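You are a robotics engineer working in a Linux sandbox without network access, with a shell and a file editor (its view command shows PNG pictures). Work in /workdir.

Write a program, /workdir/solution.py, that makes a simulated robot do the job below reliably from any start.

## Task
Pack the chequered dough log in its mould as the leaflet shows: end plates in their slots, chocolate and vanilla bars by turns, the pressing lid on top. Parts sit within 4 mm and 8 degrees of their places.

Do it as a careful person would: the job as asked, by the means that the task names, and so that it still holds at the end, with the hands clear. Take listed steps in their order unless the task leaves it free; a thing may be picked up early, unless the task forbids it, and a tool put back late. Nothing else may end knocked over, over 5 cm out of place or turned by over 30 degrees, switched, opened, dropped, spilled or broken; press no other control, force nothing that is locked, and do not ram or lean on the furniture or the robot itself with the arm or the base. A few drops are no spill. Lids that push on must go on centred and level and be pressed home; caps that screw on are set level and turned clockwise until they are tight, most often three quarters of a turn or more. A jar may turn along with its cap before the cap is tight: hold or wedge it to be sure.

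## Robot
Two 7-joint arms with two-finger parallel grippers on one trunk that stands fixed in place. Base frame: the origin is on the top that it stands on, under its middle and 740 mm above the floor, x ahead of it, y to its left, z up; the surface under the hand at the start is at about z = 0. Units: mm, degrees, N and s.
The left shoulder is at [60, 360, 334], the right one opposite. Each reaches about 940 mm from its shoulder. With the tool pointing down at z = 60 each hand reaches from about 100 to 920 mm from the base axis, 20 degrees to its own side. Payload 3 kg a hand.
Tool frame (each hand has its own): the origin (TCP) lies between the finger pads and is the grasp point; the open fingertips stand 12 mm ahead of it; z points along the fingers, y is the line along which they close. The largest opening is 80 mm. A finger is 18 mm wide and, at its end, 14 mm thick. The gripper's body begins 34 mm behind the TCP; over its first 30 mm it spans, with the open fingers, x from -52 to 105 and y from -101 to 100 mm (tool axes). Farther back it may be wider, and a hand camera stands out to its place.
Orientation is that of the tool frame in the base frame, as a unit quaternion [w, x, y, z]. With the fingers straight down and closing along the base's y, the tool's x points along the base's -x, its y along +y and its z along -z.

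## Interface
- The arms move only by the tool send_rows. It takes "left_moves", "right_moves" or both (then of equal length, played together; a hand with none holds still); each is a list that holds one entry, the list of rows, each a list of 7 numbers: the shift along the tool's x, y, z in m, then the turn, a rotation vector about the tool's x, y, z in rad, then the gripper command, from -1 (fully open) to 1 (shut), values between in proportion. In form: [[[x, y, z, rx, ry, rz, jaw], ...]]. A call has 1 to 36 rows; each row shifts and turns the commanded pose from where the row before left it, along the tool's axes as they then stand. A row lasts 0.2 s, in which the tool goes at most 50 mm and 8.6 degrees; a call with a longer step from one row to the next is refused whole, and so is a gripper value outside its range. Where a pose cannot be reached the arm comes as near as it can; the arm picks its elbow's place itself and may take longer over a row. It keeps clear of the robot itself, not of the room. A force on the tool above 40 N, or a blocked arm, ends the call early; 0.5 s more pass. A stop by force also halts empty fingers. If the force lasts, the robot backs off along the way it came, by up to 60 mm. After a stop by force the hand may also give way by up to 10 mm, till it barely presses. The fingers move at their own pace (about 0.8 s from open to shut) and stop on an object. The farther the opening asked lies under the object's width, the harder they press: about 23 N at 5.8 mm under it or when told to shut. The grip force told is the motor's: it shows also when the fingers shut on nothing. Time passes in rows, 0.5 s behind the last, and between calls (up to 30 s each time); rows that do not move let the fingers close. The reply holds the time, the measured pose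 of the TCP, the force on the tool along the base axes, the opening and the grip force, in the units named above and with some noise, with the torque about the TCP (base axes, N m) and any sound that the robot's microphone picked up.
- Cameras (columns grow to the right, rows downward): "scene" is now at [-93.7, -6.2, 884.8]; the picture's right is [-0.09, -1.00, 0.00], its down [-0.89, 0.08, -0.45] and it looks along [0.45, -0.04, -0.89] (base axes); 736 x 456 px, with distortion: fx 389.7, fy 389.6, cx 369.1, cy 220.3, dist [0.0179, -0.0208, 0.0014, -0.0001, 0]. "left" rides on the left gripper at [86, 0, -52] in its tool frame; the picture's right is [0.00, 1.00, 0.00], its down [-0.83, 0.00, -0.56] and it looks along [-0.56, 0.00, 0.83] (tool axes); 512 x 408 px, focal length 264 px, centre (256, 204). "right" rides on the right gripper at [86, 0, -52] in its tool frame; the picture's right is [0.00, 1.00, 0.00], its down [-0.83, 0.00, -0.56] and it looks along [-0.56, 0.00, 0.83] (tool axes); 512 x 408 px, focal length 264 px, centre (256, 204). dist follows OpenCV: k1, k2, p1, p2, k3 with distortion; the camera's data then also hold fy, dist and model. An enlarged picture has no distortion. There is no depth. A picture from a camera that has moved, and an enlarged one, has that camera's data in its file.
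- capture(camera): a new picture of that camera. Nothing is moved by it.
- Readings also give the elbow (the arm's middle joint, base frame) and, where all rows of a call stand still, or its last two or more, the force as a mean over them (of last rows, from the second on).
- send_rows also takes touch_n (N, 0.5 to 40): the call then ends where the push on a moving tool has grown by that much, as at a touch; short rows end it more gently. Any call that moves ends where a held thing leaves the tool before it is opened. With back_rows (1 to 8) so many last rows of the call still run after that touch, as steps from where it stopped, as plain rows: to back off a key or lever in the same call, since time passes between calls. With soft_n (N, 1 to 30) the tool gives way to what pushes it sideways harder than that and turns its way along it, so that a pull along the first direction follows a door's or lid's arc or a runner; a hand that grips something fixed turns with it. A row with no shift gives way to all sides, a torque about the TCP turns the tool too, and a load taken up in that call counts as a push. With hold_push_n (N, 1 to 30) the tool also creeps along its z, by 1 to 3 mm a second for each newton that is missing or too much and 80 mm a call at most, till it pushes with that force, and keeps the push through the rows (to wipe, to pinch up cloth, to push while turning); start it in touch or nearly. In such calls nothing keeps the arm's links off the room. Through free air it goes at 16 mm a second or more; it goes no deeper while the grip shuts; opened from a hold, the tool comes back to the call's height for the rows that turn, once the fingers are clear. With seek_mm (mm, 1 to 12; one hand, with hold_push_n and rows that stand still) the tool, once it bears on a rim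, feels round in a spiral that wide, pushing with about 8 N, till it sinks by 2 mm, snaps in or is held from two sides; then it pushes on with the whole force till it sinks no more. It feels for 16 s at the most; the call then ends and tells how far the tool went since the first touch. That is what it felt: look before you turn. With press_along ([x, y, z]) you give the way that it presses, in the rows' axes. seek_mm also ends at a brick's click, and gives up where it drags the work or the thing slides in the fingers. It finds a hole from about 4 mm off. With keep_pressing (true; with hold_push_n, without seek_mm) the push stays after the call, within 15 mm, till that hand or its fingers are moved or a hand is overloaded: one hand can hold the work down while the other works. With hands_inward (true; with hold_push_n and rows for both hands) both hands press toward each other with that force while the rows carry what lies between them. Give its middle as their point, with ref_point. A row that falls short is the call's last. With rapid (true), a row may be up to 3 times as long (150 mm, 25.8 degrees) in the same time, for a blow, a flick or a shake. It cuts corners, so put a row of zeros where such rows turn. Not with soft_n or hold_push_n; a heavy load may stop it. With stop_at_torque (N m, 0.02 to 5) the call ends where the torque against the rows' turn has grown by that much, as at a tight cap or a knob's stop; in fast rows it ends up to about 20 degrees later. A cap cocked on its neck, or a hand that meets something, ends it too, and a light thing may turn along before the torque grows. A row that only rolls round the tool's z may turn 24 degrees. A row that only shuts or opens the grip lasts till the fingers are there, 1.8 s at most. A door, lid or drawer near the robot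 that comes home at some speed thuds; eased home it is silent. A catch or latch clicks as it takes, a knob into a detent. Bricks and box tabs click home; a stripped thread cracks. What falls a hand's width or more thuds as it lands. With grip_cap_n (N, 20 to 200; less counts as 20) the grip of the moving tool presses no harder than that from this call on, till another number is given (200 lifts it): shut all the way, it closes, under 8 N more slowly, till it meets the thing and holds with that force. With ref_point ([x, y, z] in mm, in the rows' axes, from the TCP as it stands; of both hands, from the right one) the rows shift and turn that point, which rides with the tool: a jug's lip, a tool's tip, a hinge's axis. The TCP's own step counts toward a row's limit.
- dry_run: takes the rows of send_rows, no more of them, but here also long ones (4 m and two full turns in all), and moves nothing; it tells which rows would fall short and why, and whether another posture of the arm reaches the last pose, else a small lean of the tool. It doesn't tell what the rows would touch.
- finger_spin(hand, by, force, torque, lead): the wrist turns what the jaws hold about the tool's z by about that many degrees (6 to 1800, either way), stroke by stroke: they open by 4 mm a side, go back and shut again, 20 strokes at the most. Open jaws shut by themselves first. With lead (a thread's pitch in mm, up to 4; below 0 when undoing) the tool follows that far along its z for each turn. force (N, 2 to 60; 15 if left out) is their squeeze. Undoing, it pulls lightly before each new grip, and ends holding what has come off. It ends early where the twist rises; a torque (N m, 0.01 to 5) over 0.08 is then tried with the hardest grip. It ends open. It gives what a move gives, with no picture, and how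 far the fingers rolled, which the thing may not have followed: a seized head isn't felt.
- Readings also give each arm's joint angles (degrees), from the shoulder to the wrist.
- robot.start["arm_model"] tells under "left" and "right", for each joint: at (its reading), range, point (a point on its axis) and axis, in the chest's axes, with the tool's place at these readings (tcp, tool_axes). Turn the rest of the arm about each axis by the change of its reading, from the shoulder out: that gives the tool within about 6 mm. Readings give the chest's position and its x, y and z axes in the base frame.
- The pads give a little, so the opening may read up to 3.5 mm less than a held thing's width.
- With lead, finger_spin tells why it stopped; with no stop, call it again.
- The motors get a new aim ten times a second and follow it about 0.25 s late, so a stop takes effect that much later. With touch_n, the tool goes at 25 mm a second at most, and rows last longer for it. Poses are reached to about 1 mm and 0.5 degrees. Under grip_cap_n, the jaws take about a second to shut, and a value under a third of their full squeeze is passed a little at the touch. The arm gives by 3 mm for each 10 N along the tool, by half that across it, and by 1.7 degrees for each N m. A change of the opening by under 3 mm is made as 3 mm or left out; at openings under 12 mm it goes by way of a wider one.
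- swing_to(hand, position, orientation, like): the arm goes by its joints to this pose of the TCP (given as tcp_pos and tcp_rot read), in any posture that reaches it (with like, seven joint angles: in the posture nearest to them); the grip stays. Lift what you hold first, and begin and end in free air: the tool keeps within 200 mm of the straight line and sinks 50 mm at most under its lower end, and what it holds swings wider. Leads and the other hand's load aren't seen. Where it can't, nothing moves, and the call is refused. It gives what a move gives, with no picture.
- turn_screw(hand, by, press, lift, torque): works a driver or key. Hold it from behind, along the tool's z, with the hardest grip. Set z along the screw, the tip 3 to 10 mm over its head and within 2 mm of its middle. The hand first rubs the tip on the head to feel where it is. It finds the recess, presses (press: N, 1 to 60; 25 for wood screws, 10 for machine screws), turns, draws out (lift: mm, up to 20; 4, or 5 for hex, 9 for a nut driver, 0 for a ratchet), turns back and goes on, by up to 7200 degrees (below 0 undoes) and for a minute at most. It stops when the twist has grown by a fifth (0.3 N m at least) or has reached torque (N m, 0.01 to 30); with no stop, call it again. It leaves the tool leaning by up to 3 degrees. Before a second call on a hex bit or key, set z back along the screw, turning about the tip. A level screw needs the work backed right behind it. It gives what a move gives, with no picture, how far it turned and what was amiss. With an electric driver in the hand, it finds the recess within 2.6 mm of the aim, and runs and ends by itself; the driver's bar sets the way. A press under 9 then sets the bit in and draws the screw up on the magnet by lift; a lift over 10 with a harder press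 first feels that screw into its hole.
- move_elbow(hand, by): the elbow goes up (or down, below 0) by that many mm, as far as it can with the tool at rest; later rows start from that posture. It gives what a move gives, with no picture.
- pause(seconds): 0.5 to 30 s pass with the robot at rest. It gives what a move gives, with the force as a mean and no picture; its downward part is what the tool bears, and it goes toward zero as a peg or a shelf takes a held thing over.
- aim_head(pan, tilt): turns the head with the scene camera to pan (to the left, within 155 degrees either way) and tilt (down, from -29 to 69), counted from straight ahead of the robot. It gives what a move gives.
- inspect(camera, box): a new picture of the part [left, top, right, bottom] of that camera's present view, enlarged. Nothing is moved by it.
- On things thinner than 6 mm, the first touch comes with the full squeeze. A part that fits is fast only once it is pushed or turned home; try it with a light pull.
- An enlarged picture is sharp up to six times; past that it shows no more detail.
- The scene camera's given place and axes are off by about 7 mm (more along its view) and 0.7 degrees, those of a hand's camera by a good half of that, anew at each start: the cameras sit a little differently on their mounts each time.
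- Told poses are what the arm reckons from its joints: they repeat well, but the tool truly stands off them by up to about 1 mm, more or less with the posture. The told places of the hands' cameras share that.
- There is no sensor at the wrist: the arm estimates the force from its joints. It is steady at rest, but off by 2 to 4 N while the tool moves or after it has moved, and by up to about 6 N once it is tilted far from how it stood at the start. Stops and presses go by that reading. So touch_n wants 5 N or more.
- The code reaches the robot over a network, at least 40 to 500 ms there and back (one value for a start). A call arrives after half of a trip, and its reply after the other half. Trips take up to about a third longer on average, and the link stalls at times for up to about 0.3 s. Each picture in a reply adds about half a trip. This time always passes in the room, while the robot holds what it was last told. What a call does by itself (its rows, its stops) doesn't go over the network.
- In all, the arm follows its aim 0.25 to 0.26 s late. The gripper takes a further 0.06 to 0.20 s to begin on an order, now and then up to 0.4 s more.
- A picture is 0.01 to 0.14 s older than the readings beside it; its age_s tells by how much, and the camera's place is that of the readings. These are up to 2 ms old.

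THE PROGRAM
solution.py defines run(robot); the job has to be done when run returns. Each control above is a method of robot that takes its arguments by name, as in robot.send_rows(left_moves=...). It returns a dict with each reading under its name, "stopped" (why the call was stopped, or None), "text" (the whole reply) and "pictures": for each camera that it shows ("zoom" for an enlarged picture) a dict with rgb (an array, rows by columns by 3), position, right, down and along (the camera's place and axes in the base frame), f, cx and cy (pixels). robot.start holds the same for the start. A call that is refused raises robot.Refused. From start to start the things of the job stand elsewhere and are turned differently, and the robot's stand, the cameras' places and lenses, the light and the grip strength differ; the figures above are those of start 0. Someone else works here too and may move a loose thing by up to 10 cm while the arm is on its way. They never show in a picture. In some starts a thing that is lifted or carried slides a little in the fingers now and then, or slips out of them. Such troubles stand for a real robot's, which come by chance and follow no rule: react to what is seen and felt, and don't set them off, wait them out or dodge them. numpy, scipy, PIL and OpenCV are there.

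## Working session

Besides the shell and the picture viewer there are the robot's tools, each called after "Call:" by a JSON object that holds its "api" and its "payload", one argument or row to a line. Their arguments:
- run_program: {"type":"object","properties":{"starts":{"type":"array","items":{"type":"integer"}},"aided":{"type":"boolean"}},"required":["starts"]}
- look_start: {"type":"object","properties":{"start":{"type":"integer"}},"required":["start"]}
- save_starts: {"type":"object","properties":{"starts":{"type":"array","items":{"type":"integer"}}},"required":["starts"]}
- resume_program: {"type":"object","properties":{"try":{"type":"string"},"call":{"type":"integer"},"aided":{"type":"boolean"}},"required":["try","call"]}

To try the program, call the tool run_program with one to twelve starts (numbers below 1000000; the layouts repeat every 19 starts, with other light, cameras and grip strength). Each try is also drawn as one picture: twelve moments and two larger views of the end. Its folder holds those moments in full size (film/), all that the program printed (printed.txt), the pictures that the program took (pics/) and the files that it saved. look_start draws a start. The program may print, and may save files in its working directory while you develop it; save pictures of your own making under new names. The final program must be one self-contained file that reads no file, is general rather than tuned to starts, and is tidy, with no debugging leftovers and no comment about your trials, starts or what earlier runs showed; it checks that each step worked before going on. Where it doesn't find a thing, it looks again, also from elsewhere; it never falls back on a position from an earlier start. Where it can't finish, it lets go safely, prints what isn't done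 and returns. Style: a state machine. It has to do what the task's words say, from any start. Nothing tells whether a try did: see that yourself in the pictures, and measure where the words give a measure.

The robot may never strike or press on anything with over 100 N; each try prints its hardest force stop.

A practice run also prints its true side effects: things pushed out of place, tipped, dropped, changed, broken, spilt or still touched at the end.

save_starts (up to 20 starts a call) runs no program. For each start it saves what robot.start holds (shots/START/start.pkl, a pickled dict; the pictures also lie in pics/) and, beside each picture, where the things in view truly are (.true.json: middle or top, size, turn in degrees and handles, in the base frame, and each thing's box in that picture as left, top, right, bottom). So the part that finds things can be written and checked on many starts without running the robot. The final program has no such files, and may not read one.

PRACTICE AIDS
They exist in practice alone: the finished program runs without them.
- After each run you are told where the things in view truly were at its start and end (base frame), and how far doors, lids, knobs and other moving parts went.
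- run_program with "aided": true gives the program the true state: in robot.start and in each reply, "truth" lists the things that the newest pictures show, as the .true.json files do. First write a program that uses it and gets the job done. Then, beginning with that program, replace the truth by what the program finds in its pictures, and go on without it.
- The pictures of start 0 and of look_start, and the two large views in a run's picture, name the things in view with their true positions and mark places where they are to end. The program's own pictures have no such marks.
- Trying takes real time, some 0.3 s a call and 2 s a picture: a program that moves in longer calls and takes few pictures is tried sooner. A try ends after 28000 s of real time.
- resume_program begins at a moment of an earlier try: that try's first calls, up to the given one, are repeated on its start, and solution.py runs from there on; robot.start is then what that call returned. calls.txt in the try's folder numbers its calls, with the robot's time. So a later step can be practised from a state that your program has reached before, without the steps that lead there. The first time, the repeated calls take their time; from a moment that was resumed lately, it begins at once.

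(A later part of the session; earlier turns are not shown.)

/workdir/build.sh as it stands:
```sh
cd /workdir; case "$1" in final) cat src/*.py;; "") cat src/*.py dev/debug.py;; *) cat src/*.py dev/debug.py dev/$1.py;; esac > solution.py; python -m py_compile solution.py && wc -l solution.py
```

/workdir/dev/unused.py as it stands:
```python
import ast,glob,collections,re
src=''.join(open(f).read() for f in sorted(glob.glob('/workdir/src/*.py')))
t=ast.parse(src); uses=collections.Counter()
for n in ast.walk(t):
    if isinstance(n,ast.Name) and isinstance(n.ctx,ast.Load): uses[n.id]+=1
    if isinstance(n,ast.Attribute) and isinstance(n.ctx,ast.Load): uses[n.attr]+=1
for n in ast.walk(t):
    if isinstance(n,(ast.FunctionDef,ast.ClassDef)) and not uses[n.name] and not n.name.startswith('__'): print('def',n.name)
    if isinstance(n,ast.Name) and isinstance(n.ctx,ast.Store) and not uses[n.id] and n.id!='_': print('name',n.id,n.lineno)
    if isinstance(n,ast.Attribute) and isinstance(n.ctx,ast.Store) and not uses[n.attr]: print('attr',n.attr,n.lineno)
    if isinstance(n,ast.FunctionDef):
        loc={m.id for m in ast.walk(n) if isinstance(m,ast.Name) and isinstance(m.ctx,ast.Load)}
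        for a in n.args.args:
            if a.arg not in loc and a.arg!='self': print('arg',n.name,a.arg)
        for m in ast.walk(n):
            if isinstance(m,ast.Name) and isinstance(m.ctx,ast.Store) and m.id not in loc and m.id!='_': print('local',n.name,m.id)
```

```bash
cd /workdir && for s in 1007 1011 1003 1002; do echo == $s; grep "HARNESS\|SEEN\|!!\|STOPPED\|plan \|setback" runs/045_start$s/log.txt | cut -c1-190; done
```

```text
== 1007
   plan right [ 441.  -264.    50.9] cost 5 [ 0.  0. 33.  0.  0.  0.] 15 0
   SEEN end plate 1 [array([-0.6,  0.1, -0. ,  0.2, -0. ,  0.8])]
   plan right [ 379.1 -260.5   50.9] cost 17 [  0.   0.  33.   0.   0. 180.] 15 0
   SEEN end plate 2 [array([-0.4, -0.5,  0.2, -0.1, -0.2, -0.1])]
   plan left [420.5 323.   19. ] cost 12 [  0.    0.   13.5   0.    0.  180. ] 28 0
   HARNESS off by 5.9
   SEEN bar 1 of layer 1 [array([-0.9,  5.7, -0.2,  0. , -0.1, -0. ])]
   plan left [383.9  50.5  28.9] cost 6 LanePush [390.6  51.3  29.    0.    0.   90.1] -90 [0. 0. 0.] 4.5
   SEEN bar 1 of layer 1 [array([-0.8, -0.1,  0.1,  0.1,  0. , -0.1])]
   plan left [ 275.3 -171.2   18.9] cost 11 [ 0.   0.  13.5  0.   0.   0. ] 28 0
   HARNESS off by 6.5
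   SEEN bar 2 of layer 1 [array([-1.6,  3.7, -0.8,  0.4, -0.3, -0.2])]
   plan left [367.3  49.8  27.9] cost 6 LanePush [372.   51.5  29.    0.    0.   90.2] -90 [0. 0. 0.] 4.5
   SEEN bar 2 of layer 1 [array([-0.6,  1.6, -0.5,  0.2, -0.2,  0.1])]
   plan left [488.6 199.7  18. ] cost 14 [ 0.   0.  13.5  0.   0.   0. ] 28 0
   SEEN bar 3 of layer 1 [array([ 2.1,  0.4, -0.1,  0.1,  0.3,  0.2])]
   plan left [293.4 -92.7  18.9] cost 2 Drag [198.3 -61.9  18.9   0.    0.  162.1] 0 (0, 0) 35.0
  !! Setback('the left hand has no room at the vanilla bar')
   plan left [293.7 -92.7  19. ] cost 2 Drag [ 292.1 -123.7   19.     0.     0.  -167.8] 180 (0, 0) 35.0
   STOPPED send_rows stopped in row 11 (left hand): the force on the tool changed by as much as was asked; the commanded pose now lies on the row's line, as far along as the tool got
   plan left [ 291.6 -123.5   19. ] cost 6 [ 0.   0.  13.5  0.   0.   0. ] 28 0
   HARNESS off by 5.4
   SEEN bar 1 of layer 2 [array([-0.2,  5.7, -0.2,  0.1,  0.2,  0.1])]
   plan right [384.   51.   46.8] cost 4 LanePush [390.6  51.2  47.    0.    0.   90.1] -90 [0. 0. 0.] 4.5
   SEEN bar 1 of layer 2 [array([-1. , -0.2, -0.5,  0.1, -0. ,  0.4])]
   plan right [262.5 254.8  19. ] cost 13 [  0.    0.   13.5   0.    0.  180. ] 28 0
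   HARNESS off by 6.2
   SEEN bar 2 of layer 2 [array([-1.2,  4.6,  0.2, -0. ,  0.1,  0.3])]
   plan right [365.1  49.3  47. ] cost 4 LanePush [370.7  50.6  47.    0.    0.   90.3] -90 [0. 0. 0.] 4.5
   SEEN bar 2 of layer 2 [array([-1.4, -0.6,  0. ,  0.1, -0.1,  0.1])]
   plan left [ 271.7 -224.7   19. ] cost 2 Drag [ 300.3 -177.2   19.     0.    -0.   121.5] 0 (0, 0) 35.0
  !! Setback('the vanilla bar is no longer where it was')
   plan left [ 284.1 -139.5   19. ] cost 10 [  0.    0.   13.5   0.    0.  180. ] 28 0
   SEEN bar 3 of layer 2 [array([-2. ,  0.1, -0.6, -0.1,  0.1, -0.3])]
   plan right [320.  328.3  19. ] cost 17 [ 0.   0.  13.5  0.   0.   0. ] 28 0
   HARNESS off by 5.9
   SEEN bar 1 of layer 3 [array([-0.2,  6. , -0.1,  0.1, -0.5,  0.3])]
   plan right [382.6  50.6  64.8] cost 1 LanePush [389.7  50.8  65.    0.    0.   90.3] 90 [0. 0. 0.] 4.5
   SEEN bar 1 of layer 3 [array([ 0.5, -0.1,  0.1, -0. ,  0. ,  0.2])]
   plan left [ 260.3 -310.7   18.4] cost 16 Push [ 265.  -140.7   18.4    6.1   -8.7   88. ] 90 [ 0. 12.  0.] 4.5
   plan left [ 263.4 -139.9   19. ] cost 16 [  0.   0.  14.   0. -10.   0.] 28 0
   HARNESS off by 4.2
   SEEN bar 2 of layer 3 [array([ 0.8,  0.5,  0.1,  0.1, -0.1,  0.4])]
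   plan left [373.1 233.2  19. ] cost 43 [  0.    0.   13.5   0.    0.  180. ] 32 -4
   SEEN bar 3 of layer 3 [array([-0.8,  0.4,  0.3,  0. ,  0. ,  0.1])]
   plan right [ 420.5 -174.5   28. ] cost 3 [0. 0. 9. 0. 0. 0.] 28 0
   SEEN pressing lid [array([ 0.1, -0.1,  0.1, -0.5, -0.2,  0.1])]
== 1011
   plan right [ 458.5 -240.4   50.9] cost 3 [ 0.  0. 33.  0.  0.  0.] 15 0
   SEEN end plate 1 [array([-0.2, -0.1, -0. ,  0.1, -0. , -0. ])]
   plan right [ 398.2 -245.6   50.9] cost 13 [ 0.  0. 33.  0.  0.  0.] 15 0
   STOPPED send_rows stopped in row 1 (right hand): the force on the tool changed by as much as was asked; the commanded pose now lies on the row's line, as far along as the tool got
  !! Setback("stopped in row 1 (right hand): the force on the tool changed by as much as was asked; the commanded pose now lies on the row's line, as far along as the tool got")
   STOPPED send_rows stopped in row 13 (right hand): the held thing left the tool; the commanded pose is now the measured one
  !! Setback('stopped in row 13 (right hand): the held thing left the tool; the commanded pose is now the measured one')
  !! Setback('stopped in row 13 (right hand): the held thing left the tool; the commanded pose is now the measured one')
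   SEEN end plate 2 []
   plan right [ 411.7 -369.5   32.8] cost 33 [ 18.    0.  -33.2   0.  135.    0. ] 15 0
   STOPPED send_rows stopped in row 3 (right hand): the held thing left the tool; the commanded pose is now the measured one
  !! Setback('stopped in row 3 (right hand): the held thing left the tool; the commanded pose is now the measured one')
   SEEN end plate 2 [array([ 0.2,  0.3,  0. , -0. ,  0.1, -0.3])]
   plan left [486.9 328.1  17.2] cost 4 [ 0.   0.  13.5  0.   0.   0. ] 28 0
   HARNESS off by 4.3
   SEEN bar 1 of layer 1 [array([-1.1,  4.6, -0.3, -0. , -0.6,  0.3])]
   plan left [384.3  49.9  29.1] cost 7 LanePush [389.9  51.   29.    0.    0.   90. ] -90 [0. 0. 0.] 4.5
   SEEN bar 1 of layer 1 [array([-0.7, -0.1,  0.2, -0. ,  0.1,  0. ])]
   plan left [ 252.1 -106.9   18.9] cost 10 [ 0.   0.  13.5  0.   0.   0. ] 28 0
   HARNESS off by 5.8
   SEEN bar 2 of layer 1 [array([ 1.1,  4.9,  0.1,  0.1,  0.1, -0.4])]
   plan left [365.1  52.1  29.6] cost 7 LanePush [371.  51.  29.   0.   0.  90.] -90 [0. 0. 0.] 4.5
   SEEN bar 2 of layer 1 [array([-0.9, -0.9, -0. ,  0.1,  0. , -0.2])]
   plan left [391.9 228.   19. ] cost 15 [  0.    0.   13.5   0.    0.  180. ] 28 0
   SEEN bar 3 of layer 1 [array([-0.9, -0.7, -0.4, -0. ,  0.1,  0.3])]
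   plan left [ 280.2 -175.3   18.9] cost 8 [ 0.   0.  13.5  0.   0.   0. ] 28 0
   HARNESS off by 3.2
   SEEN bar 1 of layer 2 [array([-0.7,  3. , -0.3,  0. ,  0.2, -0.1])]
   plan right [385.6  50.   47.1] cost 4 LanePush [389.6  50.7  47.    0.    0.   90. ] -90 [0. 0. 0.] 4.5
   SEEN bar 1 of layer 2 [array([-1.5, -0.1, -0.4,  0. , -0.4, -0.2])]
   plan right [224.2 183.8  18.4] cost 10 [ 0.   0.  13.5  0.   0.   0. ] 28 0
   HARNESS off by 3.8
   SEEN bar 2 of layer 2 [array([ 1.3,  2.9, -0.7,  0. ,  0.6,  0.2])]
   plan right [366.6  51.8  46.4] cost 4 LanePush [370.4  50.5  47.    0.    0.   90.3] -90 [0. 0. 0.] 4.5
   SEEN bar 2 of layer 2 [array([ 0.7,  0.1,  0.2, -0.1,  0.2,  0.5])]
   plan left [ 285.8 -229.    18.9] cost 13 [ 0.   0.  13.5  0.   0.   0. ] 28 0
   SEEN bar 3 of layer 2 [array([-1.6,  0.3, -0.4,  0. , -0.4, -0.2])]
   plan right [283.4 293.9  19. ] cost 18 [  0.    0.   13.5   0.    0.  180. ] 28 0
   HARNESS off by 3.4
   SEEN bar 1 of layer 3 [array([-0.1,  3.5, -0.2,  0.2,  0.3,  0.1])]
   plan right [385.2  50.3  64.5] cost 1 LanePush [389.7  50.4  65.    0.    0.   90.3] 90 [0. 0. 0.] 4.5
   SEEN bar 1 of layer 3 [array([-0.3, -0.3, -0. ,  0.1,  0.1,  0. ])]
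   plan left [ 227.3 -328.8   16.2] cost 26 [  0.    0.   14.5  31.3   0.  177.3] 28 0
   HARNESS off by 5.6
   SEEN bar 2 of layer 3 [array([-1.3,  4.6,  0.1,  0.1,  0.1, -0.1])]
   plan right [365.3  49.3  64.8] cost 1 LanePush [370.9  50.6  65.    0.    0.   90. ] 90 [0. 0. 0.] 4.5
   SEEN bar 2 of layer 3 [array([-1.5, -0.3,  0.1,  0.1,  0. , -0.6])]
   plan right [348.1 306.3  19. ] cost 14 [ 0.   0.  13.5  0.   0.   0. ] 28 0
   SEEN bar 3 of layer 3 [array([ 0.1,  0.6,  0. , -0.1,  0. , -0.3])]
   plan right [ 416.6 -133.3   28. ] cost 3 [ 0.  0. 10.  0.  0. 90.] 70 0
   SEEN pressing lid [array([-0.3,  0.9, -0.8,  0. ,  0.1, -0. ])]
== 1003
   plan right [ 424.  -215.3   50.9] cost 5 [ 0.  0. 33.  0.  0.  0.] 15 0
   SEEN end plate 1 [array([ 0.2, -0.3,  0.3, -0.1,  0.5, -0.5])]
   plan right [ 363.7 -216.6   50.9] cost 16 [  0.   0.  33.   0.   0. 180.] 15 0
   SEEN end plate 2 [array([-0.7,  0.2,  0.1, -0.3, -0.2, -0.2])]
   plan right [293.5 288.8  19. ] cost 10 [ 0.   0.  13.5  0.   0.   0. ] 28 0
   HARNESS off by 6.0
   SEEN bar 1 of layer 1 [array([ 1.4,  6.6, -0.2, -0. ,  0.5, -0.1])]
   plan right [331.8 101.4  28.9] cost 7 LanePush [339.4 100.   29.    0.    0.   89.8] 90 [0. 0. 0.] 4.5
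   SEEN bar 1 of layer 1 [array([-0.4, -0.5, -0.9,  0.3, -0.3, -0.1])]
   plan left [ 251.2 -136.    19. ] cost 13 [ 0.   0.  13.5  0.   0.   0. ] 28 0
   HARNESS off by 5.5
   SEEN bar 2 of layer 1 [array([ 1.4,  4.5, -0.1,  0.1,  0. , -0.3])]
   plan right [313.5 101.3  29.2] cost 9 LanePush [319.1  99.9  29.    0.    0.   89.6] -90 [0. 0. 0.] 4.5
   SEEN bar 2 of layer 1 [array([ 1.4, -0.1,  0. ,  0.1,  0.1, -0.4])]
   plan left [372.9 435.5  19. ] cost 32 [  0.    0.   13.5   0.    0.  180. ] 28 0
  !! Setback('the left hand has no room at the chocolate bar')
   plan left [371.9 434.1  19.1] cost 35 [ 0.   0.  13.5  0.   0.   0. ] 28 0
   SEEN bar 3 of layer 1 [array([ 1.3, -0. , -0.3, -0. ,  0.2,  0.3])]
   plan left [ 263.5 -189.8   18.9] cost 10 [ 0.   0.  13.5  0.   0.   0. ] 28 0
   HARNESS off by 6.5
   SEEN bar 1 of layer 2 [array([-0.7,  6.7, -0.3,  0.1,  0.1, -0.2])]
   plan right [330.6  99.5  46.5] cost 3 LanePush [338.2 100.2  47.    0.    0.   89.7] -90 [0. 0. 0.] 4.5
   SEEN bar 1 of layer 2 [array([-0.4,  1. , -0.2,  0.1,  0.1, -1. ])]
   plan left [416.6 281.5  19. ] cost 38 [   0.     0.    14.    15.7   -0.  -179.3] 32 -4
   HARNESS off by 4.4
   SEEN bar 2 of layer 2 [array([-1.2,  5.5, -0.7, -0. , -0.5,  0.1])]
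   plan right [312.8  98.9  46.2] cost 2 LanePush [319.4 100.1  47.    0.    0.   89.7] 90 [0. 0. 0.] 4.5
   SEEN bar 2 of layer 2 [array([ 0.5,  5.8,  0.2,  0. ,  0.2, -0.1])]
   plan left [313.9 100.5  46.9] cost 7 LanePush [320.7 100.   47.    0.    0.   89.8] 90 [0. 0. 0.] 4.5
   SEEN bar 2 of layer 2 [array([-0.2,  0.2,  0. ,  0. , -0.1, -0.5])]
   plan left [ 187.5 -254.4   18.1] cost 33 [  0.    0.   15.   46.6   0.  173.9] 28 0
   SEEN bar 3 of layer 2 [array([ 2.2, -0.2, -0.2, -0. , -0.1, -0.6])]
   plan right [241.3 402.2  19. ] cost 10 Drag [351.9 383.7  19.   -0.    0.  155. ] 0 (0, 0) 35.0
   STOPPED send_rows stopped in row 15 (right hand): the force on the tool changed by as much as was asked; the commanded pose now lies on the row's line, as far along as the tool got
   plan right [354.1 383.   19. ] cost 21 [ 0.   0.  13.5  0.   0.   0. ] 28 0
   HARNESS off by 5.6
   SEEN bar 1 of layer 3 [array([ 0.4,  5.4,  0.3, -0. , -0.5,  0.4])]
   plan left [333.  100.3  65.7] cost 3 LanePush [339.4  99.9  65.    0.    0.   89.8] -90 [0. 0. 0.] 4.5
   SEEN bar 1 of layer 3 [array([ 2.1, -0.1,  0.5,  0.1,  0.3, -0.1])]
   plan left [182.6 -33.9   9. ] cost 31 [  0.    0.   13.5   0.    0.  180. ] 23 0
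   HARNESS off by 3.2
   SEEN bar 2 of layer 3 [array([-0.9,  1.2,  0.8,  0. , -0.8,  1.3])]
   plan right [189.7 246.1  18.1] cost 16 Push [170.2 178.9  18.1   8.2  -6.   73.9] -90 [-25.  -0.  -0.] -4.0
   plan right [177.3 188.5  13.4] cost 3 Drag [143.7  94.3  13.4   2.3  -3.4  70.3] 0 (0, 0) 35.0
   STOPPED send_rows stopped in row 12 (right hand): the force on the tool changed by as much as was asked; the commanded pose now lies on the row's line, as far along as the tool got
   plan right [144.9  93.1   9. ] cost 10 [ 0.   0.  13.5  0.   0.   0. ] 28 0
   SEEN bar 3 of layer 3 [array([ 0.2,  0.4,  0. , -0.1, -0.4, -0.1])]
   plan right [392.  -67.9  27.9] cost 3 [ 0.  0. 10.  0.  0. 90.] 70 0
   SEEN pressing lid [array([ 0.4,  1. , -0.3,  0.1, -0. , -0. ])]
== 1002
   plan right [ 461.7 -368.3   50.9] cost 3 [ 0.  0. 33.  0.  0.  0.] 15 0
   SEEN end plate 1 [array([-0.5,  0.3,  0. ,  0.1, -0.1,  0.5])]
   plan right [ 400.  -364.    50.9] cost 16 [  0.   0.  33.   0.   0. 180.] 15 0
   SEEN end plate 2 [array([-0.6,  0.2,  0.1, -0.3, -0.2,  0.4])]
   plan left [412.6 185.5  19. ] cost 10 [  0.    0.   13.5   0.    0.  180. ] 28 0
   HARNESS off by 4.3
   SEEN bar 1 of layer 1 [array([-0.2,  4.2, -0. ,  0. ,  0. ,  0.1])]
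   plan left [384.  -51.9  29.2] cost 7 LanePush [389.1 -51.7  29.   -0.    0.   89.5] -90 [0. 0. 0.] 4.5
   SEEN bar 1 of layer 1 [array([ 0.9, -0.3,  0.4,  0.1,  0.5,  0. ])]
   plan left [ 235.8 -219.4   18.9] cost 15 [  0.    0.   13.5   0.    0.  180. ] 28 0
   HARNESS off by 5.8
   SEEN bar 2 of layer 1 [array([ 1.2,  5. ,  0.5, -0.1,  0.3,  0.2])]
   plan left [364.3 -50.   30. ] cost 7 LanePush [370.3 -51.3  29.   -0.   -0.   89.5] -90 [0. 0. 0.] 4.5
   SEEN bar 2 of layer 1 [array([ 0.9, -1.2,  0.2,  0.2,  0.5, -0.3])]
   plan left [360.8 191.6  19. ] cost 14 [  0.    0.   13.5   0.    0.  180. ] 28 0
   SEEN bar 3 of layer 1 [array([-0.8, -1.1, -0.2, -0.1,  0.1,  0.6])]
   plan left [ 286.9 -284.7   18.9] cost 10 [ 0.   0.  13.5  0.   0.   0. ] 28 0
   HARNESS off by 3.2
   SEEN bar 1 of layer 2 [array([-1.3,  3.1, -0.3,  0. , -0. ,  0. ])]
   plan right [385.  -52.3  47.1] cost 5 LanePush [389.  -51.1  47.    0.    0.   89.5] -90 [0. 0. 0.] 4.5
   SEEN bar 1 of layer 2 [array([-0.9, -0.7, -0.3,  0.1, -0. , -0.3])]
   plan right [310.2 196.9  19. ] cost 11 [ 0.   0.  13.5  0.   0.   0. ] 28 0
   HARNESS off by 3.8
   SEEN bar 2 of layer 2 [array([ 0.9,  2.8,  0.2, -0. , -0.2,  0.2])]
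   plan right [366.9 -49.   47.1] cost 5 LanePush [370.7 -49.9  47.    0.    0.   90.1] -90 [0. 0. 0.] 4.5
   SEEN bar 2 of layer 2 [array([ 2.1, -0.4,  0.7,  0. ,  0.6, -0.1])]
   plan left [ 296.  -341.1   18.9] cost 16 [ 0.   0.  13.5  0.   0.   0. ] 28 0
   SEEN bar 3 of layer 2 [array([-1.1,  0.1, -0.3, -0. , -0.2, -0.3])]
   plan left [499.7 233.   18.7] cost 12 [ 0.   0.  13.5  0.   0.   0. ] 32 4
   HARNESS off by 3.4
   SEEN bar 1 of layer 3 [array([-0.4,  3.1, -0.3,  0.1,  0.3,  0.5])]
   plan right [384.9 -51.5  65. ] cost 1 LanePush [389.  -51.2  65.   -0.    0.   89.5] 90 [0. 0. 0.] 4.5
   SEEN bar 1 of layer 3 [array([-0.4,  0.2,  0.3,  0. , -0.2, -0.3])]
   plan right [ 253.6 -427.9   18.1] cost 30 Drag [ 340.1 -451.4   18.1    9.6   -4.4  131.6] 180 (15, 15) 35.0
   STOPPED send_rows stopped in row 1 (right hand): the held thing left the tool; the commanded pose is now the measured one
   plan right [ 339.  -451.3   15. ] cost 26 [   0.     0.    14.5   31.3   -0.  -177.3] 28 0
   HARNESS off by 5.6
   SEEN bar 2 of layer 3 [array([ 0.6,  5.6,  0. ,  0.1, -0. , -1.9])]
   plan right [364.1 -49.4  65.2] cost 1 LanePush [370.7 -49.9  65.    0.    0.   90.1] 90 [0. 0. 0.] 4.5
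   SEEN bar 2 of layer 3 [array([1.6, 0.2, 0.5, 0.1, 0.5, 0.1])]
   plan right [255. 285.  19.] cost 7 Drag [332.4 238.7  19.   -0.    0.    2.1] 180 (0, -15) 35.0
   plan right [332.3 237.8  19. ] cost 14 [ 0.   0.  13.5  0.   0.   0. ] 28 0
   SEEN bar 3 of layer 3 [array([ 0.7,  0.4, -0.2, -0.1, -0.1, -0.1])]
   plan right [ 446.5 -227.2   27.9] cost 3 [ 0.  0. 10.  0.  0. 90.] 70 0
   SEEN pressing lid [array([-0.1,  1. , -0.3,  0.2, -0. ,  0.4])]
```

```bash
cd /workdir && sh build.sh final && python dev/unused.py; awk 'length>120' solution.py | wc -l; grep -n "open(\|pickle\|truth\|import " solution.py; cp solution.py dev/solution_046_final.py
```

```text
1872 solution.py
arg reach pitch
arg stroke obstacles
0
5:import collections
6:import contextlib
7:import functools
8:import itertools
10:import cv2
11:import numpy as np
12:from scipy.optimize import linprog
13:from scipy.spatial import ConvexHull
14:from scipy.spatial.transform import Rotation
```

Call:
{"api": "run_program", "payload": {
  "starts": [1012,1013,1014,1015,1016,1017,1018,1019,1020,1021,1022,1023]
}}

```text
start 1012: the program ran to its end; ended at 543 s after 397 calls; force stops 0; side effects: none; picture: runs/046_start1012/film.png
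truly, at the start (base frame, mm): chocolate dough bar middle [265.0, 209.0, 19.0], turned 3.0 degrees; vanilla dough bar middle [221.0, -124.0, 19.0], turned -30.0 degrees; chocolate dough bar middle [308.0, 305.0, 19.0], turned -84.0 degrees; vanilla dough bar middle [293.0, -186.0, 19.0], turned 9.0 degrees; chocolate dough bar middle [358.0, 310.0, 19.0], turned -84.0 degrees; vanilla dough bar middle [301.0, -239.0, 19.0], turned 9.0 degrees; chocolate dough bar middle [408.0, 315.0, 19.0], turned -84.0 degrees; vanilla dough bar middle [309.0, -291.0, 19.0], turned 9.0 degrees; chocolate dough bar middle [488.0, 270.0, 19.0], turned -90.0 degrees; end plate middle [414.0, -250.0, 51.0], turned -81.0 degrees; end plate middle [474.0, -241.0, 51.0], turned -81.0 degrees; pressing lid middle [425.0, -137.0, 28.0], turned 9.0 degrees; leaflet middle [652.0, 97.0, 133.0], turned -92.0 degrees; dough bar board middle [358.0, 310.0, 5.0], turned -84.0 degrees; log mould middle [370.0, 50.0, 43.0], turned -90.0 degrees; mould parts board middle [366.0, -202.0, 12.0], turned -81.0 degrees
truly, at the end (base frame, mm): chocolate dough bar middle [351.0, 51.0, 29.0], turned -90.0 degrees; chocolate dough bar middle [351.0, 51.0, 65.0], turned -90.0 degrees; vanilla dough bar middle [351.0, 49.0, 47.0], turned -90.0 degrees; chocolate dough bar middle [388.0, 50.0, 29.0], turned 90.0 degrees; end plate middle [370.0, -14.0, 61.0], turned 0.0 degrees; end plate middle [370.0, 114.0, 61.0], turned 0.0 degrees; pressing lid middle [369.0, 50.0, 92.0], turned 90.0 degrees
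the log is packed

start 1013: the program ran to its end; ended at 757 s after 471 calls; force stops 0; side effects: none; picture: runs/046_start1013/film.png
truly, at the start (base frame, mm): chocolate dough bar middle [253.0, 272.0, 19.0], turned 100.0 degrees; vanilla dough bar middle [276.0, -248.0, 19.0], turned 6.0 degrees; chocolate dough bar middle [309.0, 243.0, 19.0], turned -84.0 degrees; vanilla dough bar middle [282.0, -300.0, 19.0], turned 6.0 degrees; chocolate dough bar middle [358.0, 248.0, 19.0], turned -84.0 degrees; vanilla dough bar middle [255.0, -352.0, 19.0], turned -2.0 degrees; chocolate dough bar middle [408.0, 253.0, 19.0], turned -84.0 degrees; vanilla dough bar middle [294.0, -407.0, 19.0], turned 6.0 degrees; chocolate dough bar middle [476.0, 239.0, 19.0], turned 94.0 degrees; end plate middle [401.0, -369.0, 51.0], turned -84.0 degrees; end plate middle [460.0, -363.0, 51.0], turned -84.0 degrees; pressing lid middle [401.0, -255.0, 28.0], turned 86.0 degrees; leaflet middle [615.0, -85.0, 133.0], turned -90.0 degrees; mould parts board middle [355.0, -319.0, 12.0], turned -84.0 degrees; log mould middle [370.0, -50.0, 43.0], turned -90.0 degrees; dough bar board middle [358.0, 248.0, 5.0], turned -84.0 degrees
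truly, at the end (base frame, mm): chocolate dough bar middle [352.0, -50.0, 65.0], turned -90.0 degrees; vanilla dough bar middle [351.0, -52.0, 47.0], turned 90.0 degrees; chocolate dough bar middle [351.0, -51.0, 29.0], turned -90.0 degrees; chocolate dough bar middle [389.0, -51.0, 29.0], turned -90.0 degrees; end plate middle [371.0, -115.0, 61.0], turned 0.0 degrees; end plate middle [371.0, 14.0, 61.0], turned -180.0 degrees; pressing lid middle [370.0, -49.0, 92.0], turned 90.0 degrees
setback in lower: stopped in row 1 (right hand): the force on the tool changed by as much as was asked; the commanded pose now lies on the row's line, as far along as the tool got
setback in approach: the left arm finds no way
the log is packed

start 1014: the program ran to its end; ended at 1023 s after 587 calls; force stops 0; side effects: none; picture: runs/046_start1014/film.png
truly, at the start (base frame, mm): chocolate dough bar middle [267.0, 396.0, 19.0], turned -93.0 degrees; vanilla dough bar middle [297.0, -79.0, 19.0], turned 2.0 degrees; chocolate dough bar middle [317.0, 393.0, 19.0], turned -93.0 degrees; vanilla dough bar middle [299.0, -132.0, 19.0], turned 2.0 degrees; chocolate dough bar middle [367.0, 391.0, 19.0], turned -93.0 degrees; vanilla dough bar middle [274.0, -190.0, 19.0], turned -175.0 degrees; chocolate dough bar middle [433.0, 405.0, 19.0], turned -118.0 degrees; vanilla dough bar middle [280.0, -268.0, 19.0], turned -128.0 degrees; chocolate dough bar middle [512.0, 263.0, 9.0], turned -104.0 degrees; end plate middle [412.0, -210.0, 51.0], turned -88.0 degrees; end plate middle [472.0, -208.0, 51.0], turned -88.0 degrees; pressing lid middle [436.0, -99.0, 28.0], turned 2.0 degrees; leaflet middle [654.0, 65.0, 133.0], turned -93.0 degrees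; mould parts board middle [370.0, -156.0, 12.0], turned -88.0 degrees; log mould middle [370.0, 100.0, 43.0], turned -90.0 degrees; dough bar board middle [367.0, 391.0, 5.0], turned -93.0 degrees
truly, at the end (base frame, mm): chocolate dough bar middle [352.0, 100.0, 65.0], turned -90.0 degrees; chocolate dough bar middle [352.0, 101.0, 29.0], turned -90.0 degrees; chocolate dough bar middle [370.0, 99.0, 47.0], turned -90.0 degrees; vanilla dough bar middle [351.0, 100.0, 47.0], turned 90.0 degrees; chocolate dough bar middle [389.0, 100.0, 29.0], turned 90.0 degrees; vanilla dough bar middle [371.0, 100.0, 65.0], turned -90.0 degrees; chocolate dough bar middle [389.0, 99.0, 65.0], turned 90.0 degrees; end plate middle [369.0, 35.0, 61.0], turned 0.0 degrees; end plate middle [370.0, 165.0, 61.0], turned 0.0 degrees; pressing lid middle [370.0, 100.0, 92.0], turned 90.0 degrees
setback in bring: stopped in row 20 (right hand): the held thing left the tool; the commanded pose is now the measured one
the log is packed

start 1015: the program ran to its end; ended at 571 s after 409 calls; force stops 0; side effects: none; picture: runs/046_start1015/film.png
truly, at the start (base frame, mm): chocolate dough bar middle [271.0, 234.0, 19.0], turned -97.0 degrees; vanilla dough bar middle [300.0, -215.0, 19.0], turned -8.0 degrees; chocolate dough bar middle [321.0, 228.0, 19.0], turned -97.0 degrees; vanilla dough bar middle [292.0, -267.0, 19.0], turned -8.0 degrees; chocolate dough bar middle [371.0, 222.0, 19.0], turned -97.0 degrees; vanilla dough bar middle [284.0, -321.0, 19.0], turned -8.0 degrees; chocolate dough bar middle [429.0, 143.0, 19.0], turned -94.0 degrees; vanilla dough bar middle [266.0, -399.0, 19.0], turned -171.0 degrees; chocolate dough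 bar middle [474.0, 278.0, 19.0], turned -157.0 degrees; end plate middle [389.0, -365.0, 51.0], turned -98.0 degrees; end plate middle [448.0, -373.0, 51.0], turned -98.0 degrees; pressing lid middle [433.0, -260.0, 28.0], turned -8.0 degrees; leaflet middle [641.0, -83.0, 133.0], turned -93.0 degrees; mould parts board middle [358.0, -304.0, 12.0], turned -98.0 degrees; dough bar board middle [371.0, 222.0, 5.0], turned -97.0 degrees; log mould middle [370.0, -50.0, 43.0], turned -90.0 degrees
truly, at the end (base frame, mm): chocolate dough bar middle [389.0, -51.0, 65.0], turned -90.0 degrees; vanilla dough bar middle [353.0, -50.0, 47.0], turned -90.0 degrees; chocolate dough bar middle [352.0, -49.0, 65.0], turned -90.0 degrees; chocolate dough bar middle [351.0, -50.0, 29.0], turned 90.0 degrees; end plate middle [370.0, -115.0, 61.0], turned -180.0 degrees; end plate middle [370.0, 14.0, 61.0], turned -180.0 degrees; pressing lid middle [370.0, -50.0, 92.0], turned -90.0 degrees
the log is packed

start 1016: the program ran to its end; ended at 592 s after 421 calls; force stops 0; side effects: none; picture: runs/046_start1016/film.png
truly, at the start (base frame, mm): chocolate dough bar middle [203.0, 210.0, 19.0], turned 90.0 degrees; vanilla dough bar middle [181.0, -109.0, 19.0], turned 72.0 degrees; chocolate dough bar middle [261.0, 279.0, 19.0], turned -92.0 degrees; vanilla dough bar middle [232.0, -193.0, 19.0], turned 3.0 degrees; chocolate dough bar middle [311.0, 277.0, 19.0], turned -92.0 degrees; vanilla dough bar middle [250.0, -232.0, 19.0], turned 178.0 degrees; chocolate dough bar middle [355.0, 356.0, 19.0], turned 89.0 degrees; vanilla dough bar middle [214.0, -310.0, 19.0], turned 177.0 degrees; chocolate dough bar middle [442.0, 335.0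, 19.0], turned 133.0 degrees; end plate middle [345.0, -270.0, 51.0], turned -87.0 degrees; end plate middle [405.0, -267.0, 51.0], turned -87.0 degrees; pressing lid middle [368.0, -159.0, 28.0], turned 3.0 degrees; leaflet middle [581.0, -9.0, 133.0], turned -85.0 degrees; dough bar board middle [311.0, 277.0, 5.0], turned -92.0 degrees; mould parts board middle [303.0, -217.0, 12.0], turned -87.0 degrees; log mould middle [320.0, 50.0, 43.0], turned -90.0 degrees
truly, at the end (base frame, mm): vanilla dough bar middle [320.0, 49.0, 29.0], turned 90.0 degrees; chocolate dough bar middle [302.0, 49.0, 65.0], turned -90.0 degrees; chocolate dough bar middle [302.0, 51.0, 29.0], turned -90.0 degrees; vanilla dough bar middle [301.0, 49.0, 47.0], turned 90.0 degrees; chocolate dough bar middle [339.0, 51.0, 29.0], turned 90.0 degrees; end plate middle [320.0, -14.0, 61.0], turned 0.0 degrees; end plate middle [320.0, 115.0, 61.0], turned -180.0 degrees; pressing lid middle [320.0, 50.0, 92.0], turned 90.0 degrees
the log is packed

start 1017: the program ran to its end; ended at 770 s after 507 calls; force stops 0; side effects: none; picture: runs/046_start1017/film.png
truly, at the start (base frame, mm): chocolate dough bar middle [256.0, 257.0, 19.0], turned -75.0 degrees; vanilla dough bar middle [243.0, -96.0, 9.0], turned -175.0 degrees; chocolate dough bar middle [277.0, 386.0, 19.0], turned -141.0 degrees; vanilla dough bar middle [294.0, -198.0, 19.0], turned 5.0 degrees; chocolate dough bar middle [360.0, 320.0, 19.0], turned -92.0 degrees; vanilla dough bar middle [299.0, -252.0, 19.0], turned 5.0 degrees; chocolate dough bar middle [410.0, 318.0, 19.0], turned -92.0 degrees; vanilla dough bar middle [307.0, -321.0, 19.0], turned 151.0 degrees; chocolate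 dough bar middle [438.0, 209.0, 19.0], turned -29.0 degrees; end plate middle [411.0, -270.0, 51.0], turned -85.0 degrees; end plate middle [471.0, -264.0, 51.0], turned -85.0 degrees; pressing lid middle [401.0, -96.0, 26.0], turned -161.0 degrees; leaflet middle [651.0, 127.0, 133.0], turned -89.0 degrees; dough bar board middle [360.0, 320.0, 5.0], turned -92.0 degrees; log mould middle [370.0, 50.0, 43.0], turned -90.0 degrees; mould parts board middle [366.0, -219.0, 12.0], turned -85.0 degrees
truly, at the end (base frame, mm): chocolate dough bar middle [352.0, 49.0, 29.0], turned -90.0 degrees; chocolate dough bar middle [388.0, 49.0, 29.0], turned -90.0 degrees; vanilla dough bar middle [352.0, 50.0, 47.0], turned -89.0 degrees; chocolate dough bar middle [351.0, 49.0, 65.0], turned 90.0 degrees; end plate middle [370.0, -14.0, 61.0], turned 0.0 degrees; end plate middle [370.0, 114.0, 61.0], turned 0.0 degrees; pressing lid middle [370.0, 49.0, 92.0], turned -90.0 degrees
setback in close_in: the chocolate bar is no longer where it was
setback in lower: stopped in row 2 (right hand): the force on the tool changed by as much as was asked; the commanded pose now lies on the row's line, as far along as the tool got
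the log is packed

start 1018: the program ran to its end; ended at 825 s after 538 calls; force stops 0; side effects: none; picture: runs/046_start1018/film.png
truly, at the start (base frame, mm): chocolate dough bar middle [225.0, 264.0, 9.0], turned 80.0 degrees; vanilla dough bar middle [276.0, -196.0, 19.0], turned 19.0 degrees; chocolate dough bar middle [319.0, 201.0, 19.0], turned -94.0 degrees; vanilla dough bar middle [297.0, -270.0, 19.0], turned -11.0 degrees; chocolate dough bar middle [369.0, 197.0, 19.0], turned -94.0 degrees; vanilla dough bar middle [286.0, -323.0, 19.0], turned -11.0 degrees; chocolate dough bar middle [410.0, 150.0, 19.0], turned -98.0 degrees; vanilla dough bar middle [225.0, -388.0, 19.0], turned -146.0 degrees; chocolate dough bar middle [480.0, 263.0, 19.0], turned -79.0 degrees; end plate middle [389.0, -371.0, 51.0], turned -101.0 degrees; end plate middle [448.0, -383.0, 51.0], turned -101.0 degrees; pressing lid middle [446.0, -222.0, 28.0], turned -14.0 degrees; mould parts board middle [360.0, -310.0, 12.0], turned -101.0 degrees; leaflet middle [644.0, -77.0, 133.0], turned -91.0 degrees; log mould middle [370.0, -50.0, 43.0], turned -90.0 degrees; dough bar board middle [369.0, 197.0, 5.0], turned -94.0 degrees
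truly, at the end (base frame, mm): chocolate dough bar middle [351.0, -49.0, 65.0], turned 90.0 degrees; chocolate dough bar middle [351.0, -50.0, 29.0], turned -90.0 degrees; vanilla dough bar middle [351.0, -51.0, 47.0], turned -90.0 degrees; end plate middle [371.0, -115.0, 61.0], turned 0.0 degrees; end plate middle [370.0, 14.0, 61.0], turned -180.0 degrees; pressing lid middle [369.0, -50.0, 92.0], turned -90.0 degrees
setback in bring: stopped in row 19 (right hand): the held thing left the tool; the commanded pose is now the measured one
setback in close_in: the vanilla bar is no longer where it was
the log is packed

start 1019: the program ran to its end; ended at 967 s after 589 calls; force stops 0; side effects: none; picture: runs/046_start1019/film.png
truly, at the start (base frame, mm): chocolate dough bar middle [249.0, 284.0, 19.0], turned 69.0 degrees; vanilla dough bar middle [258.0, -208.0, 19.0], turned -34.0 degrees; chocolate dough bar middle [262.0, 152.0, 19.0], turned -6.0 degrees; vanilla dough bar middle [290.0, -283.0, 19.0], turned 0.0 degrees; chocolate dough bar middle [362.0, 204.0, 19.0], turned -93.0 degrees; vanilla dough bar middle [290.0, -337.0, 19.0], turned 0.0 degrees; chocolate dough bar middle [421.0, 245.0, 19.0], turned 89.0 degrees; vanilla dough bar middle [224.0, -420.0, 18.0], turned -138.0 degrees; chocolate dough bar middle [488.0, 134.0, 19.0], turned -79.0 degrees; end plate middle [400.0, -365.0, 51.0], turned -90.0 degrees; end plate middle [460.0, -365.0, 51.0], turned -90.0 degrees; pressing lid middle [449.0, -221.0, 28.0], turned 155.0 degrees; leaflet middle [636.0, -101.0, 133.0], turned -92.0 degrees; dough bar board middle [362.0, 204.0, 5.0], turned -93.0 degrees; mould parts board middle [360.0, -310.0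, 12.0], turned -90.0 degrees; log mould middle [370.0, -50.0, 43.0], turned -90.0 degrees
truly, at the end (base frame, mm): chocolate dough bar middle [351.0, -49.0, 65.0], turned 90.0 degrees; vanilla dough bar middle [352.0, -51.0, 47.0], turned -90.0 degrees; vanilla dough bar middle [370.0, -51.0, 65.0], turned -90.0 degrees; chocolate dough bar middle [352.0, -51.0, 29.0], turned -90.0 degrees; end plate middle [370.0, -115.0, 61.0], turned 180.0 degrees; end plate middle [371.0, 14.0, 61.0], turned 180.0 degrees; pressing lid middle [369.0, -50.0, 92.0], turned 90.0 degrees
setback in bring: stopped in row 4 (right hand): the held thing left the tool; the commanded pose is now the measured one
setback in grasp: the chocolate bar has slipped
setback in approach: the left arm finds no way
setback in grasp: the vanilla bar has slipped
the log is packed

start 1020: the program ran to its end; ended at 689 s after 469 calls; force stops 0; side effects: none; picture: runs/046_start1020/film.png
truly, at the start (base frame, mm): chocolate dough bar middle [235.0, 311.0, 19.0], turned 131.0 degrees; vanilla dough bar middle [301.0, -101.0, 19.0], turned 135.0 degrees; chocolate dough bar middle [314.0, 354.0, 19.0], turned -86.0 degrees; vanilla dough bar middle [306.0, -187.0, 19.0], turned -4.0 degrees; chocolate dough bar middle [364.0, 358.0, 19.0], turned -86.0 degrees; vanilla dough bar middle [301.0, -241.0, 19.0], turned -4.0 degrees; chocolate dough bar middle [414.0, 362.0, 19.0], turned -86.0 degrees; vanilla dough bar middle [254.0, -327.0, 17.0], turned -25.0 degrees; chocolate dough bar middle [438.0, 267.0, 19.0], turned -3.0 degrees; end plate middle [409.0, -277.0, 51.0], turned -94.0 degrees; end plate middle [469.0, -282.0, 51.0], turned -94.0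 degrees; pressing lid middle [447.0, -141.0, 28.0], turned -147.0 degrees; leaflet middle [625.0, 79.0, 133.0], turned -90.0 degrees; dough bar board middle [364.0, 358.0, 5.0], turned -86.0 degrees; log mould middle [370.0, 50.0, 43.0], turned -90.0 degrees; mould parts board middle [373.0, -220.0, 12.0], turned -94.0 degrees
truly, at the end (base frame, mm): chocolate dough bar middle [351.0, 51.0, 65.0], turned 90.0 degrees; vanilla dough bar middle [351.0, 51.0, 47.0], turned 90.0 degrees; chocolate dough bar middle [351.0, 51.0, 29.0], turned 90.0 degrees; chocolate dough bar middle [370.0, 50.0, 47.0], turned -90.0 degrees; vanilla dough bar middle [370.0, 49.0, 65.0], turned 90.0 degrees; chocolate dough bar middle [389.0, 50.0, 29.0], turned 90.0 degrees; end plate middle [370.0, -15.0, 61.0], turned 0.0 degrees; end plate middle [371.0, 115.0, 61.0], turned 180.0 degrees; pressing lid middle [370.0, 50.0, 92.0], turned -90.0 degrees
the log is packed

start 1021: the program ran to its end; ended at 836 s after 556 calls; force stops 0; side effects: none; picture: runs/046_start1021/film.png
truly, at the start (base frame, mm): chocolate dough bar middle [256.0, 284.0, 19.0], turned -123.0 degrees; vanilla dough bar middle [238.0, -219.0, 19.0], turned 156.0 degrees; chocolate dough bar middle [312.0, 197.0, 19.0], turned -96.0 degrees; vanilla dough bar middle [290.0, -283.0, 19.0], turned 0.0 degrees; chocolate dough bar middle [361.0, 192.0, 19.0], turned -96.0 degrees; vanilla dough bar middle [298.0, -339.0, 19.0], turned 176.0 degrees; chocolate dough bar middle [411.0, 186.0, 19.0], turned -96.0 degrees; vanilla dough bar middle [255.0, -426.0, 18.0], turned -103.0 degrees; chocolate dough bar middle [501.0, 233.0, 18.0], turned -142.0 degrees; end plate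 middle [400.0, -365.0, 51.0], turned -90.0 degrees; end plate middle [460.0, -365.0, 51.0], turned -90.0 degrees; pressing lid middle [446.0, -226.0, 28.0], turned 9.0 degrees; mould parts board middle [360.0, -310.0, 12.0], turned -90.0 degrees; leaflet middle [636.0, -65.0, 133.0], turned -88.0 degrees; log mould middle [370.0, -50.0, 43.0], turned -90.0 degrees; barrel cap middle [360.0, -610.0, 13.0], turned -90.0 degrees
truly, at the end (base frame, mm): chocolate dough bar middle [351.0, -49.0, 65.0], turned -90.0 degrees; vanilla dough bar middle [351.0, -50.0, 47.0], turned -90.0 degrees; chocolate dough bar middle [352.0, -50.0, 29.0], turned 90.0 degrees; end plate middle [371.0, -114.0, 61.0], turned 0.0 degrees; end plate middle [371.0, 14.0, 61.0], turned 0.0 degrees; pressing lid middle [369.0, -50.0, 92.0], turned 90.0 degrees
setback in lower: stopped in row 1 (right hand): the force on the tool changed by as much as was asked; the commanded pose now lies on the row's line, as far along as the tool got
setback in close_in: the chocolate bar is no longer where it was
the log is packed

start 1022: the program ran to its end; ended at 922 s after 485 calls; force stops 0; side effects: none; picture: runs/046_start1022/film.png
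truly, at the start (base frame, mm): chocolate dough bar middle [191.0, 244.0, 18.0], turned 74.0 degrees; vanilla dough bar middle [184.0, -35.0, 9.0], turned 4.0 degrees; chocolate dough bar middle [243.0, 401.0, 19.0], turned -55.0 degrees; vanilla dough bar middle [252.0, -137.0, 19.0], turned 1.0 degrees; chocolate dough bar middle [295.0, 288.0, 19.0], turned 150.0 degrees; vanilla dough bar middle [264.0, -191.0, 19.0], turned -169.0 degrees; chocolate dough bar middle [373.0, 434.0, 19.0], turned 73.0 degrees; vanilla dough bar middle [189.0, -255.0, 18.0], turned 22.0 degrees; chocolate dough bar middle [419.0, 281.0, 19.0], turned -102.0 degrees; end plate middle [364.0, -216.0, 51.0], turned -89.0 degrees; end plate middle [424.0, -215.0, 51.0], turned -89.0 degrees; pressing lid middle [394.0, -67.0, 28.0], turned 25.0 degrees; leaflet middle [580.0, 85.0, 133.0], turned -90.0 degrees; mould parts board middle [323.0, -162.0, 12.0], turned -89.0 degrees; log mould middle [320.0, 100.0, 43.0], turned -90.0 degrees; dough bar board middle [308.0, 369.0, 5.0], turned -86.0 degrees
truly, at the end (base frame, mm): chocolate dough bar middle [301.0, 99.0, 65.0], turned 90.0 degrees; chocolate dough bar middle [303.0, 99.0, 29.0], turned 90.0 degrees; vanilla dough bar middle [301.0, 102.0, 47.0], turned -90.0 degrees; chocolate dough bar middle [319.0, 100.0, 47.0], turned -90.0 degrees; end plate middle [321.0, 35.0, 61.0], turned 0.0 degrees; end plate middle [319.0, 165.0, 61.0], turned 0.0 degrees; pressing lid middle [319.0, 100.0, 92.0], turned 90.0 degrees
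setback in close_in: the vanilla bar is no longer where it was
the log is packed

start 1023: the program ran to its end; ended at 852 s after 518 calls; force stops 0; side effects: none; picture: runs/046_start1023/film.png
truly, at the start (base frame, mm): chocolate dough bar middle [247.0, 354.0, 19.0], turned 98.0 degrees; vanilla dough bar middle [309.0, -181.0, 19.0], turned -6.0 degrees; chocolate dough bar middle [310.0, 258.0, 19.0], turned -98.0 degrees; vanilla dough bar middle [303.0, -233.0, 19.0], turned -6.0 degrees; chocolate dough bar middle [367.0, 256.0, 19.0], turned -89.0 degrees; vanilla dough bar middle [297.0, -287.0, 19.0], turned -6.0 degrees; chocolate dough bar middle [419.0, 261.0, 19.0], turned -105.0 degrees; vanilla dough bar middle [216.0, -363.0, 17.0], turned 49.0 degrees; chocolate dough bar middle [472.0, 244.0, 19.0], turned -104.0 degrees; end plate middle [403.0, -327.0, 51.0], turned -96.0 degrees; end plate middle [463.0, -334.0, 51.0], turned -96.0 degrees; pressing lid middle [448.0, -203.0, 28.0], turned 117.0 degrees; mould parts board middle [370.0, -268.0, 12.0], turned -96.0 degrees; leaflet middle [632.0, 33.0, 133.0], turned -89.0 degrees; dough bar board middle [359.0, 251.0, 5.0], turned -98.0 degrees; log mould middle [370.0, 0.0, 43.0], turned -90.0 degrees
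truly, at the end (base frame, mm): chocolate dough bar middle [353.0, 1.0, 65.0], turned 90.0 degrees; vanilla dough bar middle [351.0, -1.0, 47.0], turned 90.0 degrees; chocolate dough bar middle [352.0, 0.0, 29.0], turned -90.0 degrees; chocolate dough bar middle [369.0, 1.0, 47.0], turned -90.0 degrees; chocolate dough bar middle [389.0, -1.0, 29.0], turned -90.0 degrees; chocolate dough bar middle [389.0, -1.0, 65.0], turned 90.0 degrees; end plate middle [371.0, -64.0, 61.0], turned 0.0 degrees; end plate middle [370.0, 65.0, 61.0], turned -180.0 degrees; pressing lid middle [370.0, 0.0, 92.0], turned 90.0 degrees
setback in approach: the left arm finds no way
setback in approach: the right arm finds no way
the log is packed
```

```bash
cd /workdir && cat dev/sheet.py dev/sheet1.py && python dev/sheet.py 046 && ls runs/046_start1014 runs/046_start1014/film && ls runs/046_start1014/pics | wc -l
```

```text
exec(open('/workdir/dev/common.py').read())
rows=[]
for run in sorted(glob.glob(f'/workdir/runs/{sys.argv[1]}_*')):
    n=int(run.split('start')[1]); m=[t for t in layout(n) if t.shape is MOULD][0].pose[:3,3]
    fs=[]
    for f in sorted(glob.glob(run+'/pics/*_zoom.json')):
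        p=json.load(open(f)); c=np.array(p['position'])
        if abs(c[2]-252)<3 and np.linalg.norm((c-m)[:2])<110 and abs(p['along'][2]+0.83)<0.02: fs.append(f)
    fs=fs[::-1][1::2][::-1]
    ims=[cv2.resize(cv2.imread(fs[k][:-4]+'png'),(200,160),interpolation=cv2.INTER_AREA) for k in (-8,-5,-2,-1)]
    cv2.putText(ims[0],str(n),(2,14),0,.5,(0,255,255),2); rows+=ims
sheet(rows,8)
exec(open('/workdir/dev/common.py').read())
rows=[]
for name in sys.argv[1:]:
    run=glob.glob(f'/workdir/runs/{name}*')[0]
    n=int(run.split('start')[1]); m=[t for t in layout(n) if t.shape is MOULD][0].pose[:3,3]
    fs=[]
    for f in sorted(glob.glob(run+'/pics/*_zoom.json')):
        p=json.load(open(f)); c=np.array(p['position'])
        if abs(c[2]-252)<3 and np.linalg.norm((c-m)[:2])<150 and abs(p['along'][2]+0.83)<0.02: fs.append(f)
    fs=fs[::-1][1::2][::-1][-16:]
    ims=[cv2.putText(cv2.resize(cv2.imread(f[:-4]+'png'),(200,160),interpolation=cv2.INTER_AREA),f'{n}:'+os.path.basename(f)[:3],(2,14),0,.5,(0,255,255),2) for f in fs]
    rows+=ims+[ims[0]*0]*(-len(ims)%8)
sheet(rows,8)
runs/046_start1014:
calls.txt
film
film.png
pics
printed.txt
solution.py

runs/046_start1014/film:
00_0s.png
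01_34s.png
02_97s.png
03_126s.png
04_173s.png
05_245s.png
06_348s.png
07_479s.png
08_671s.png
09_794s.png
10_919s.png
11_1023s.png
248
```

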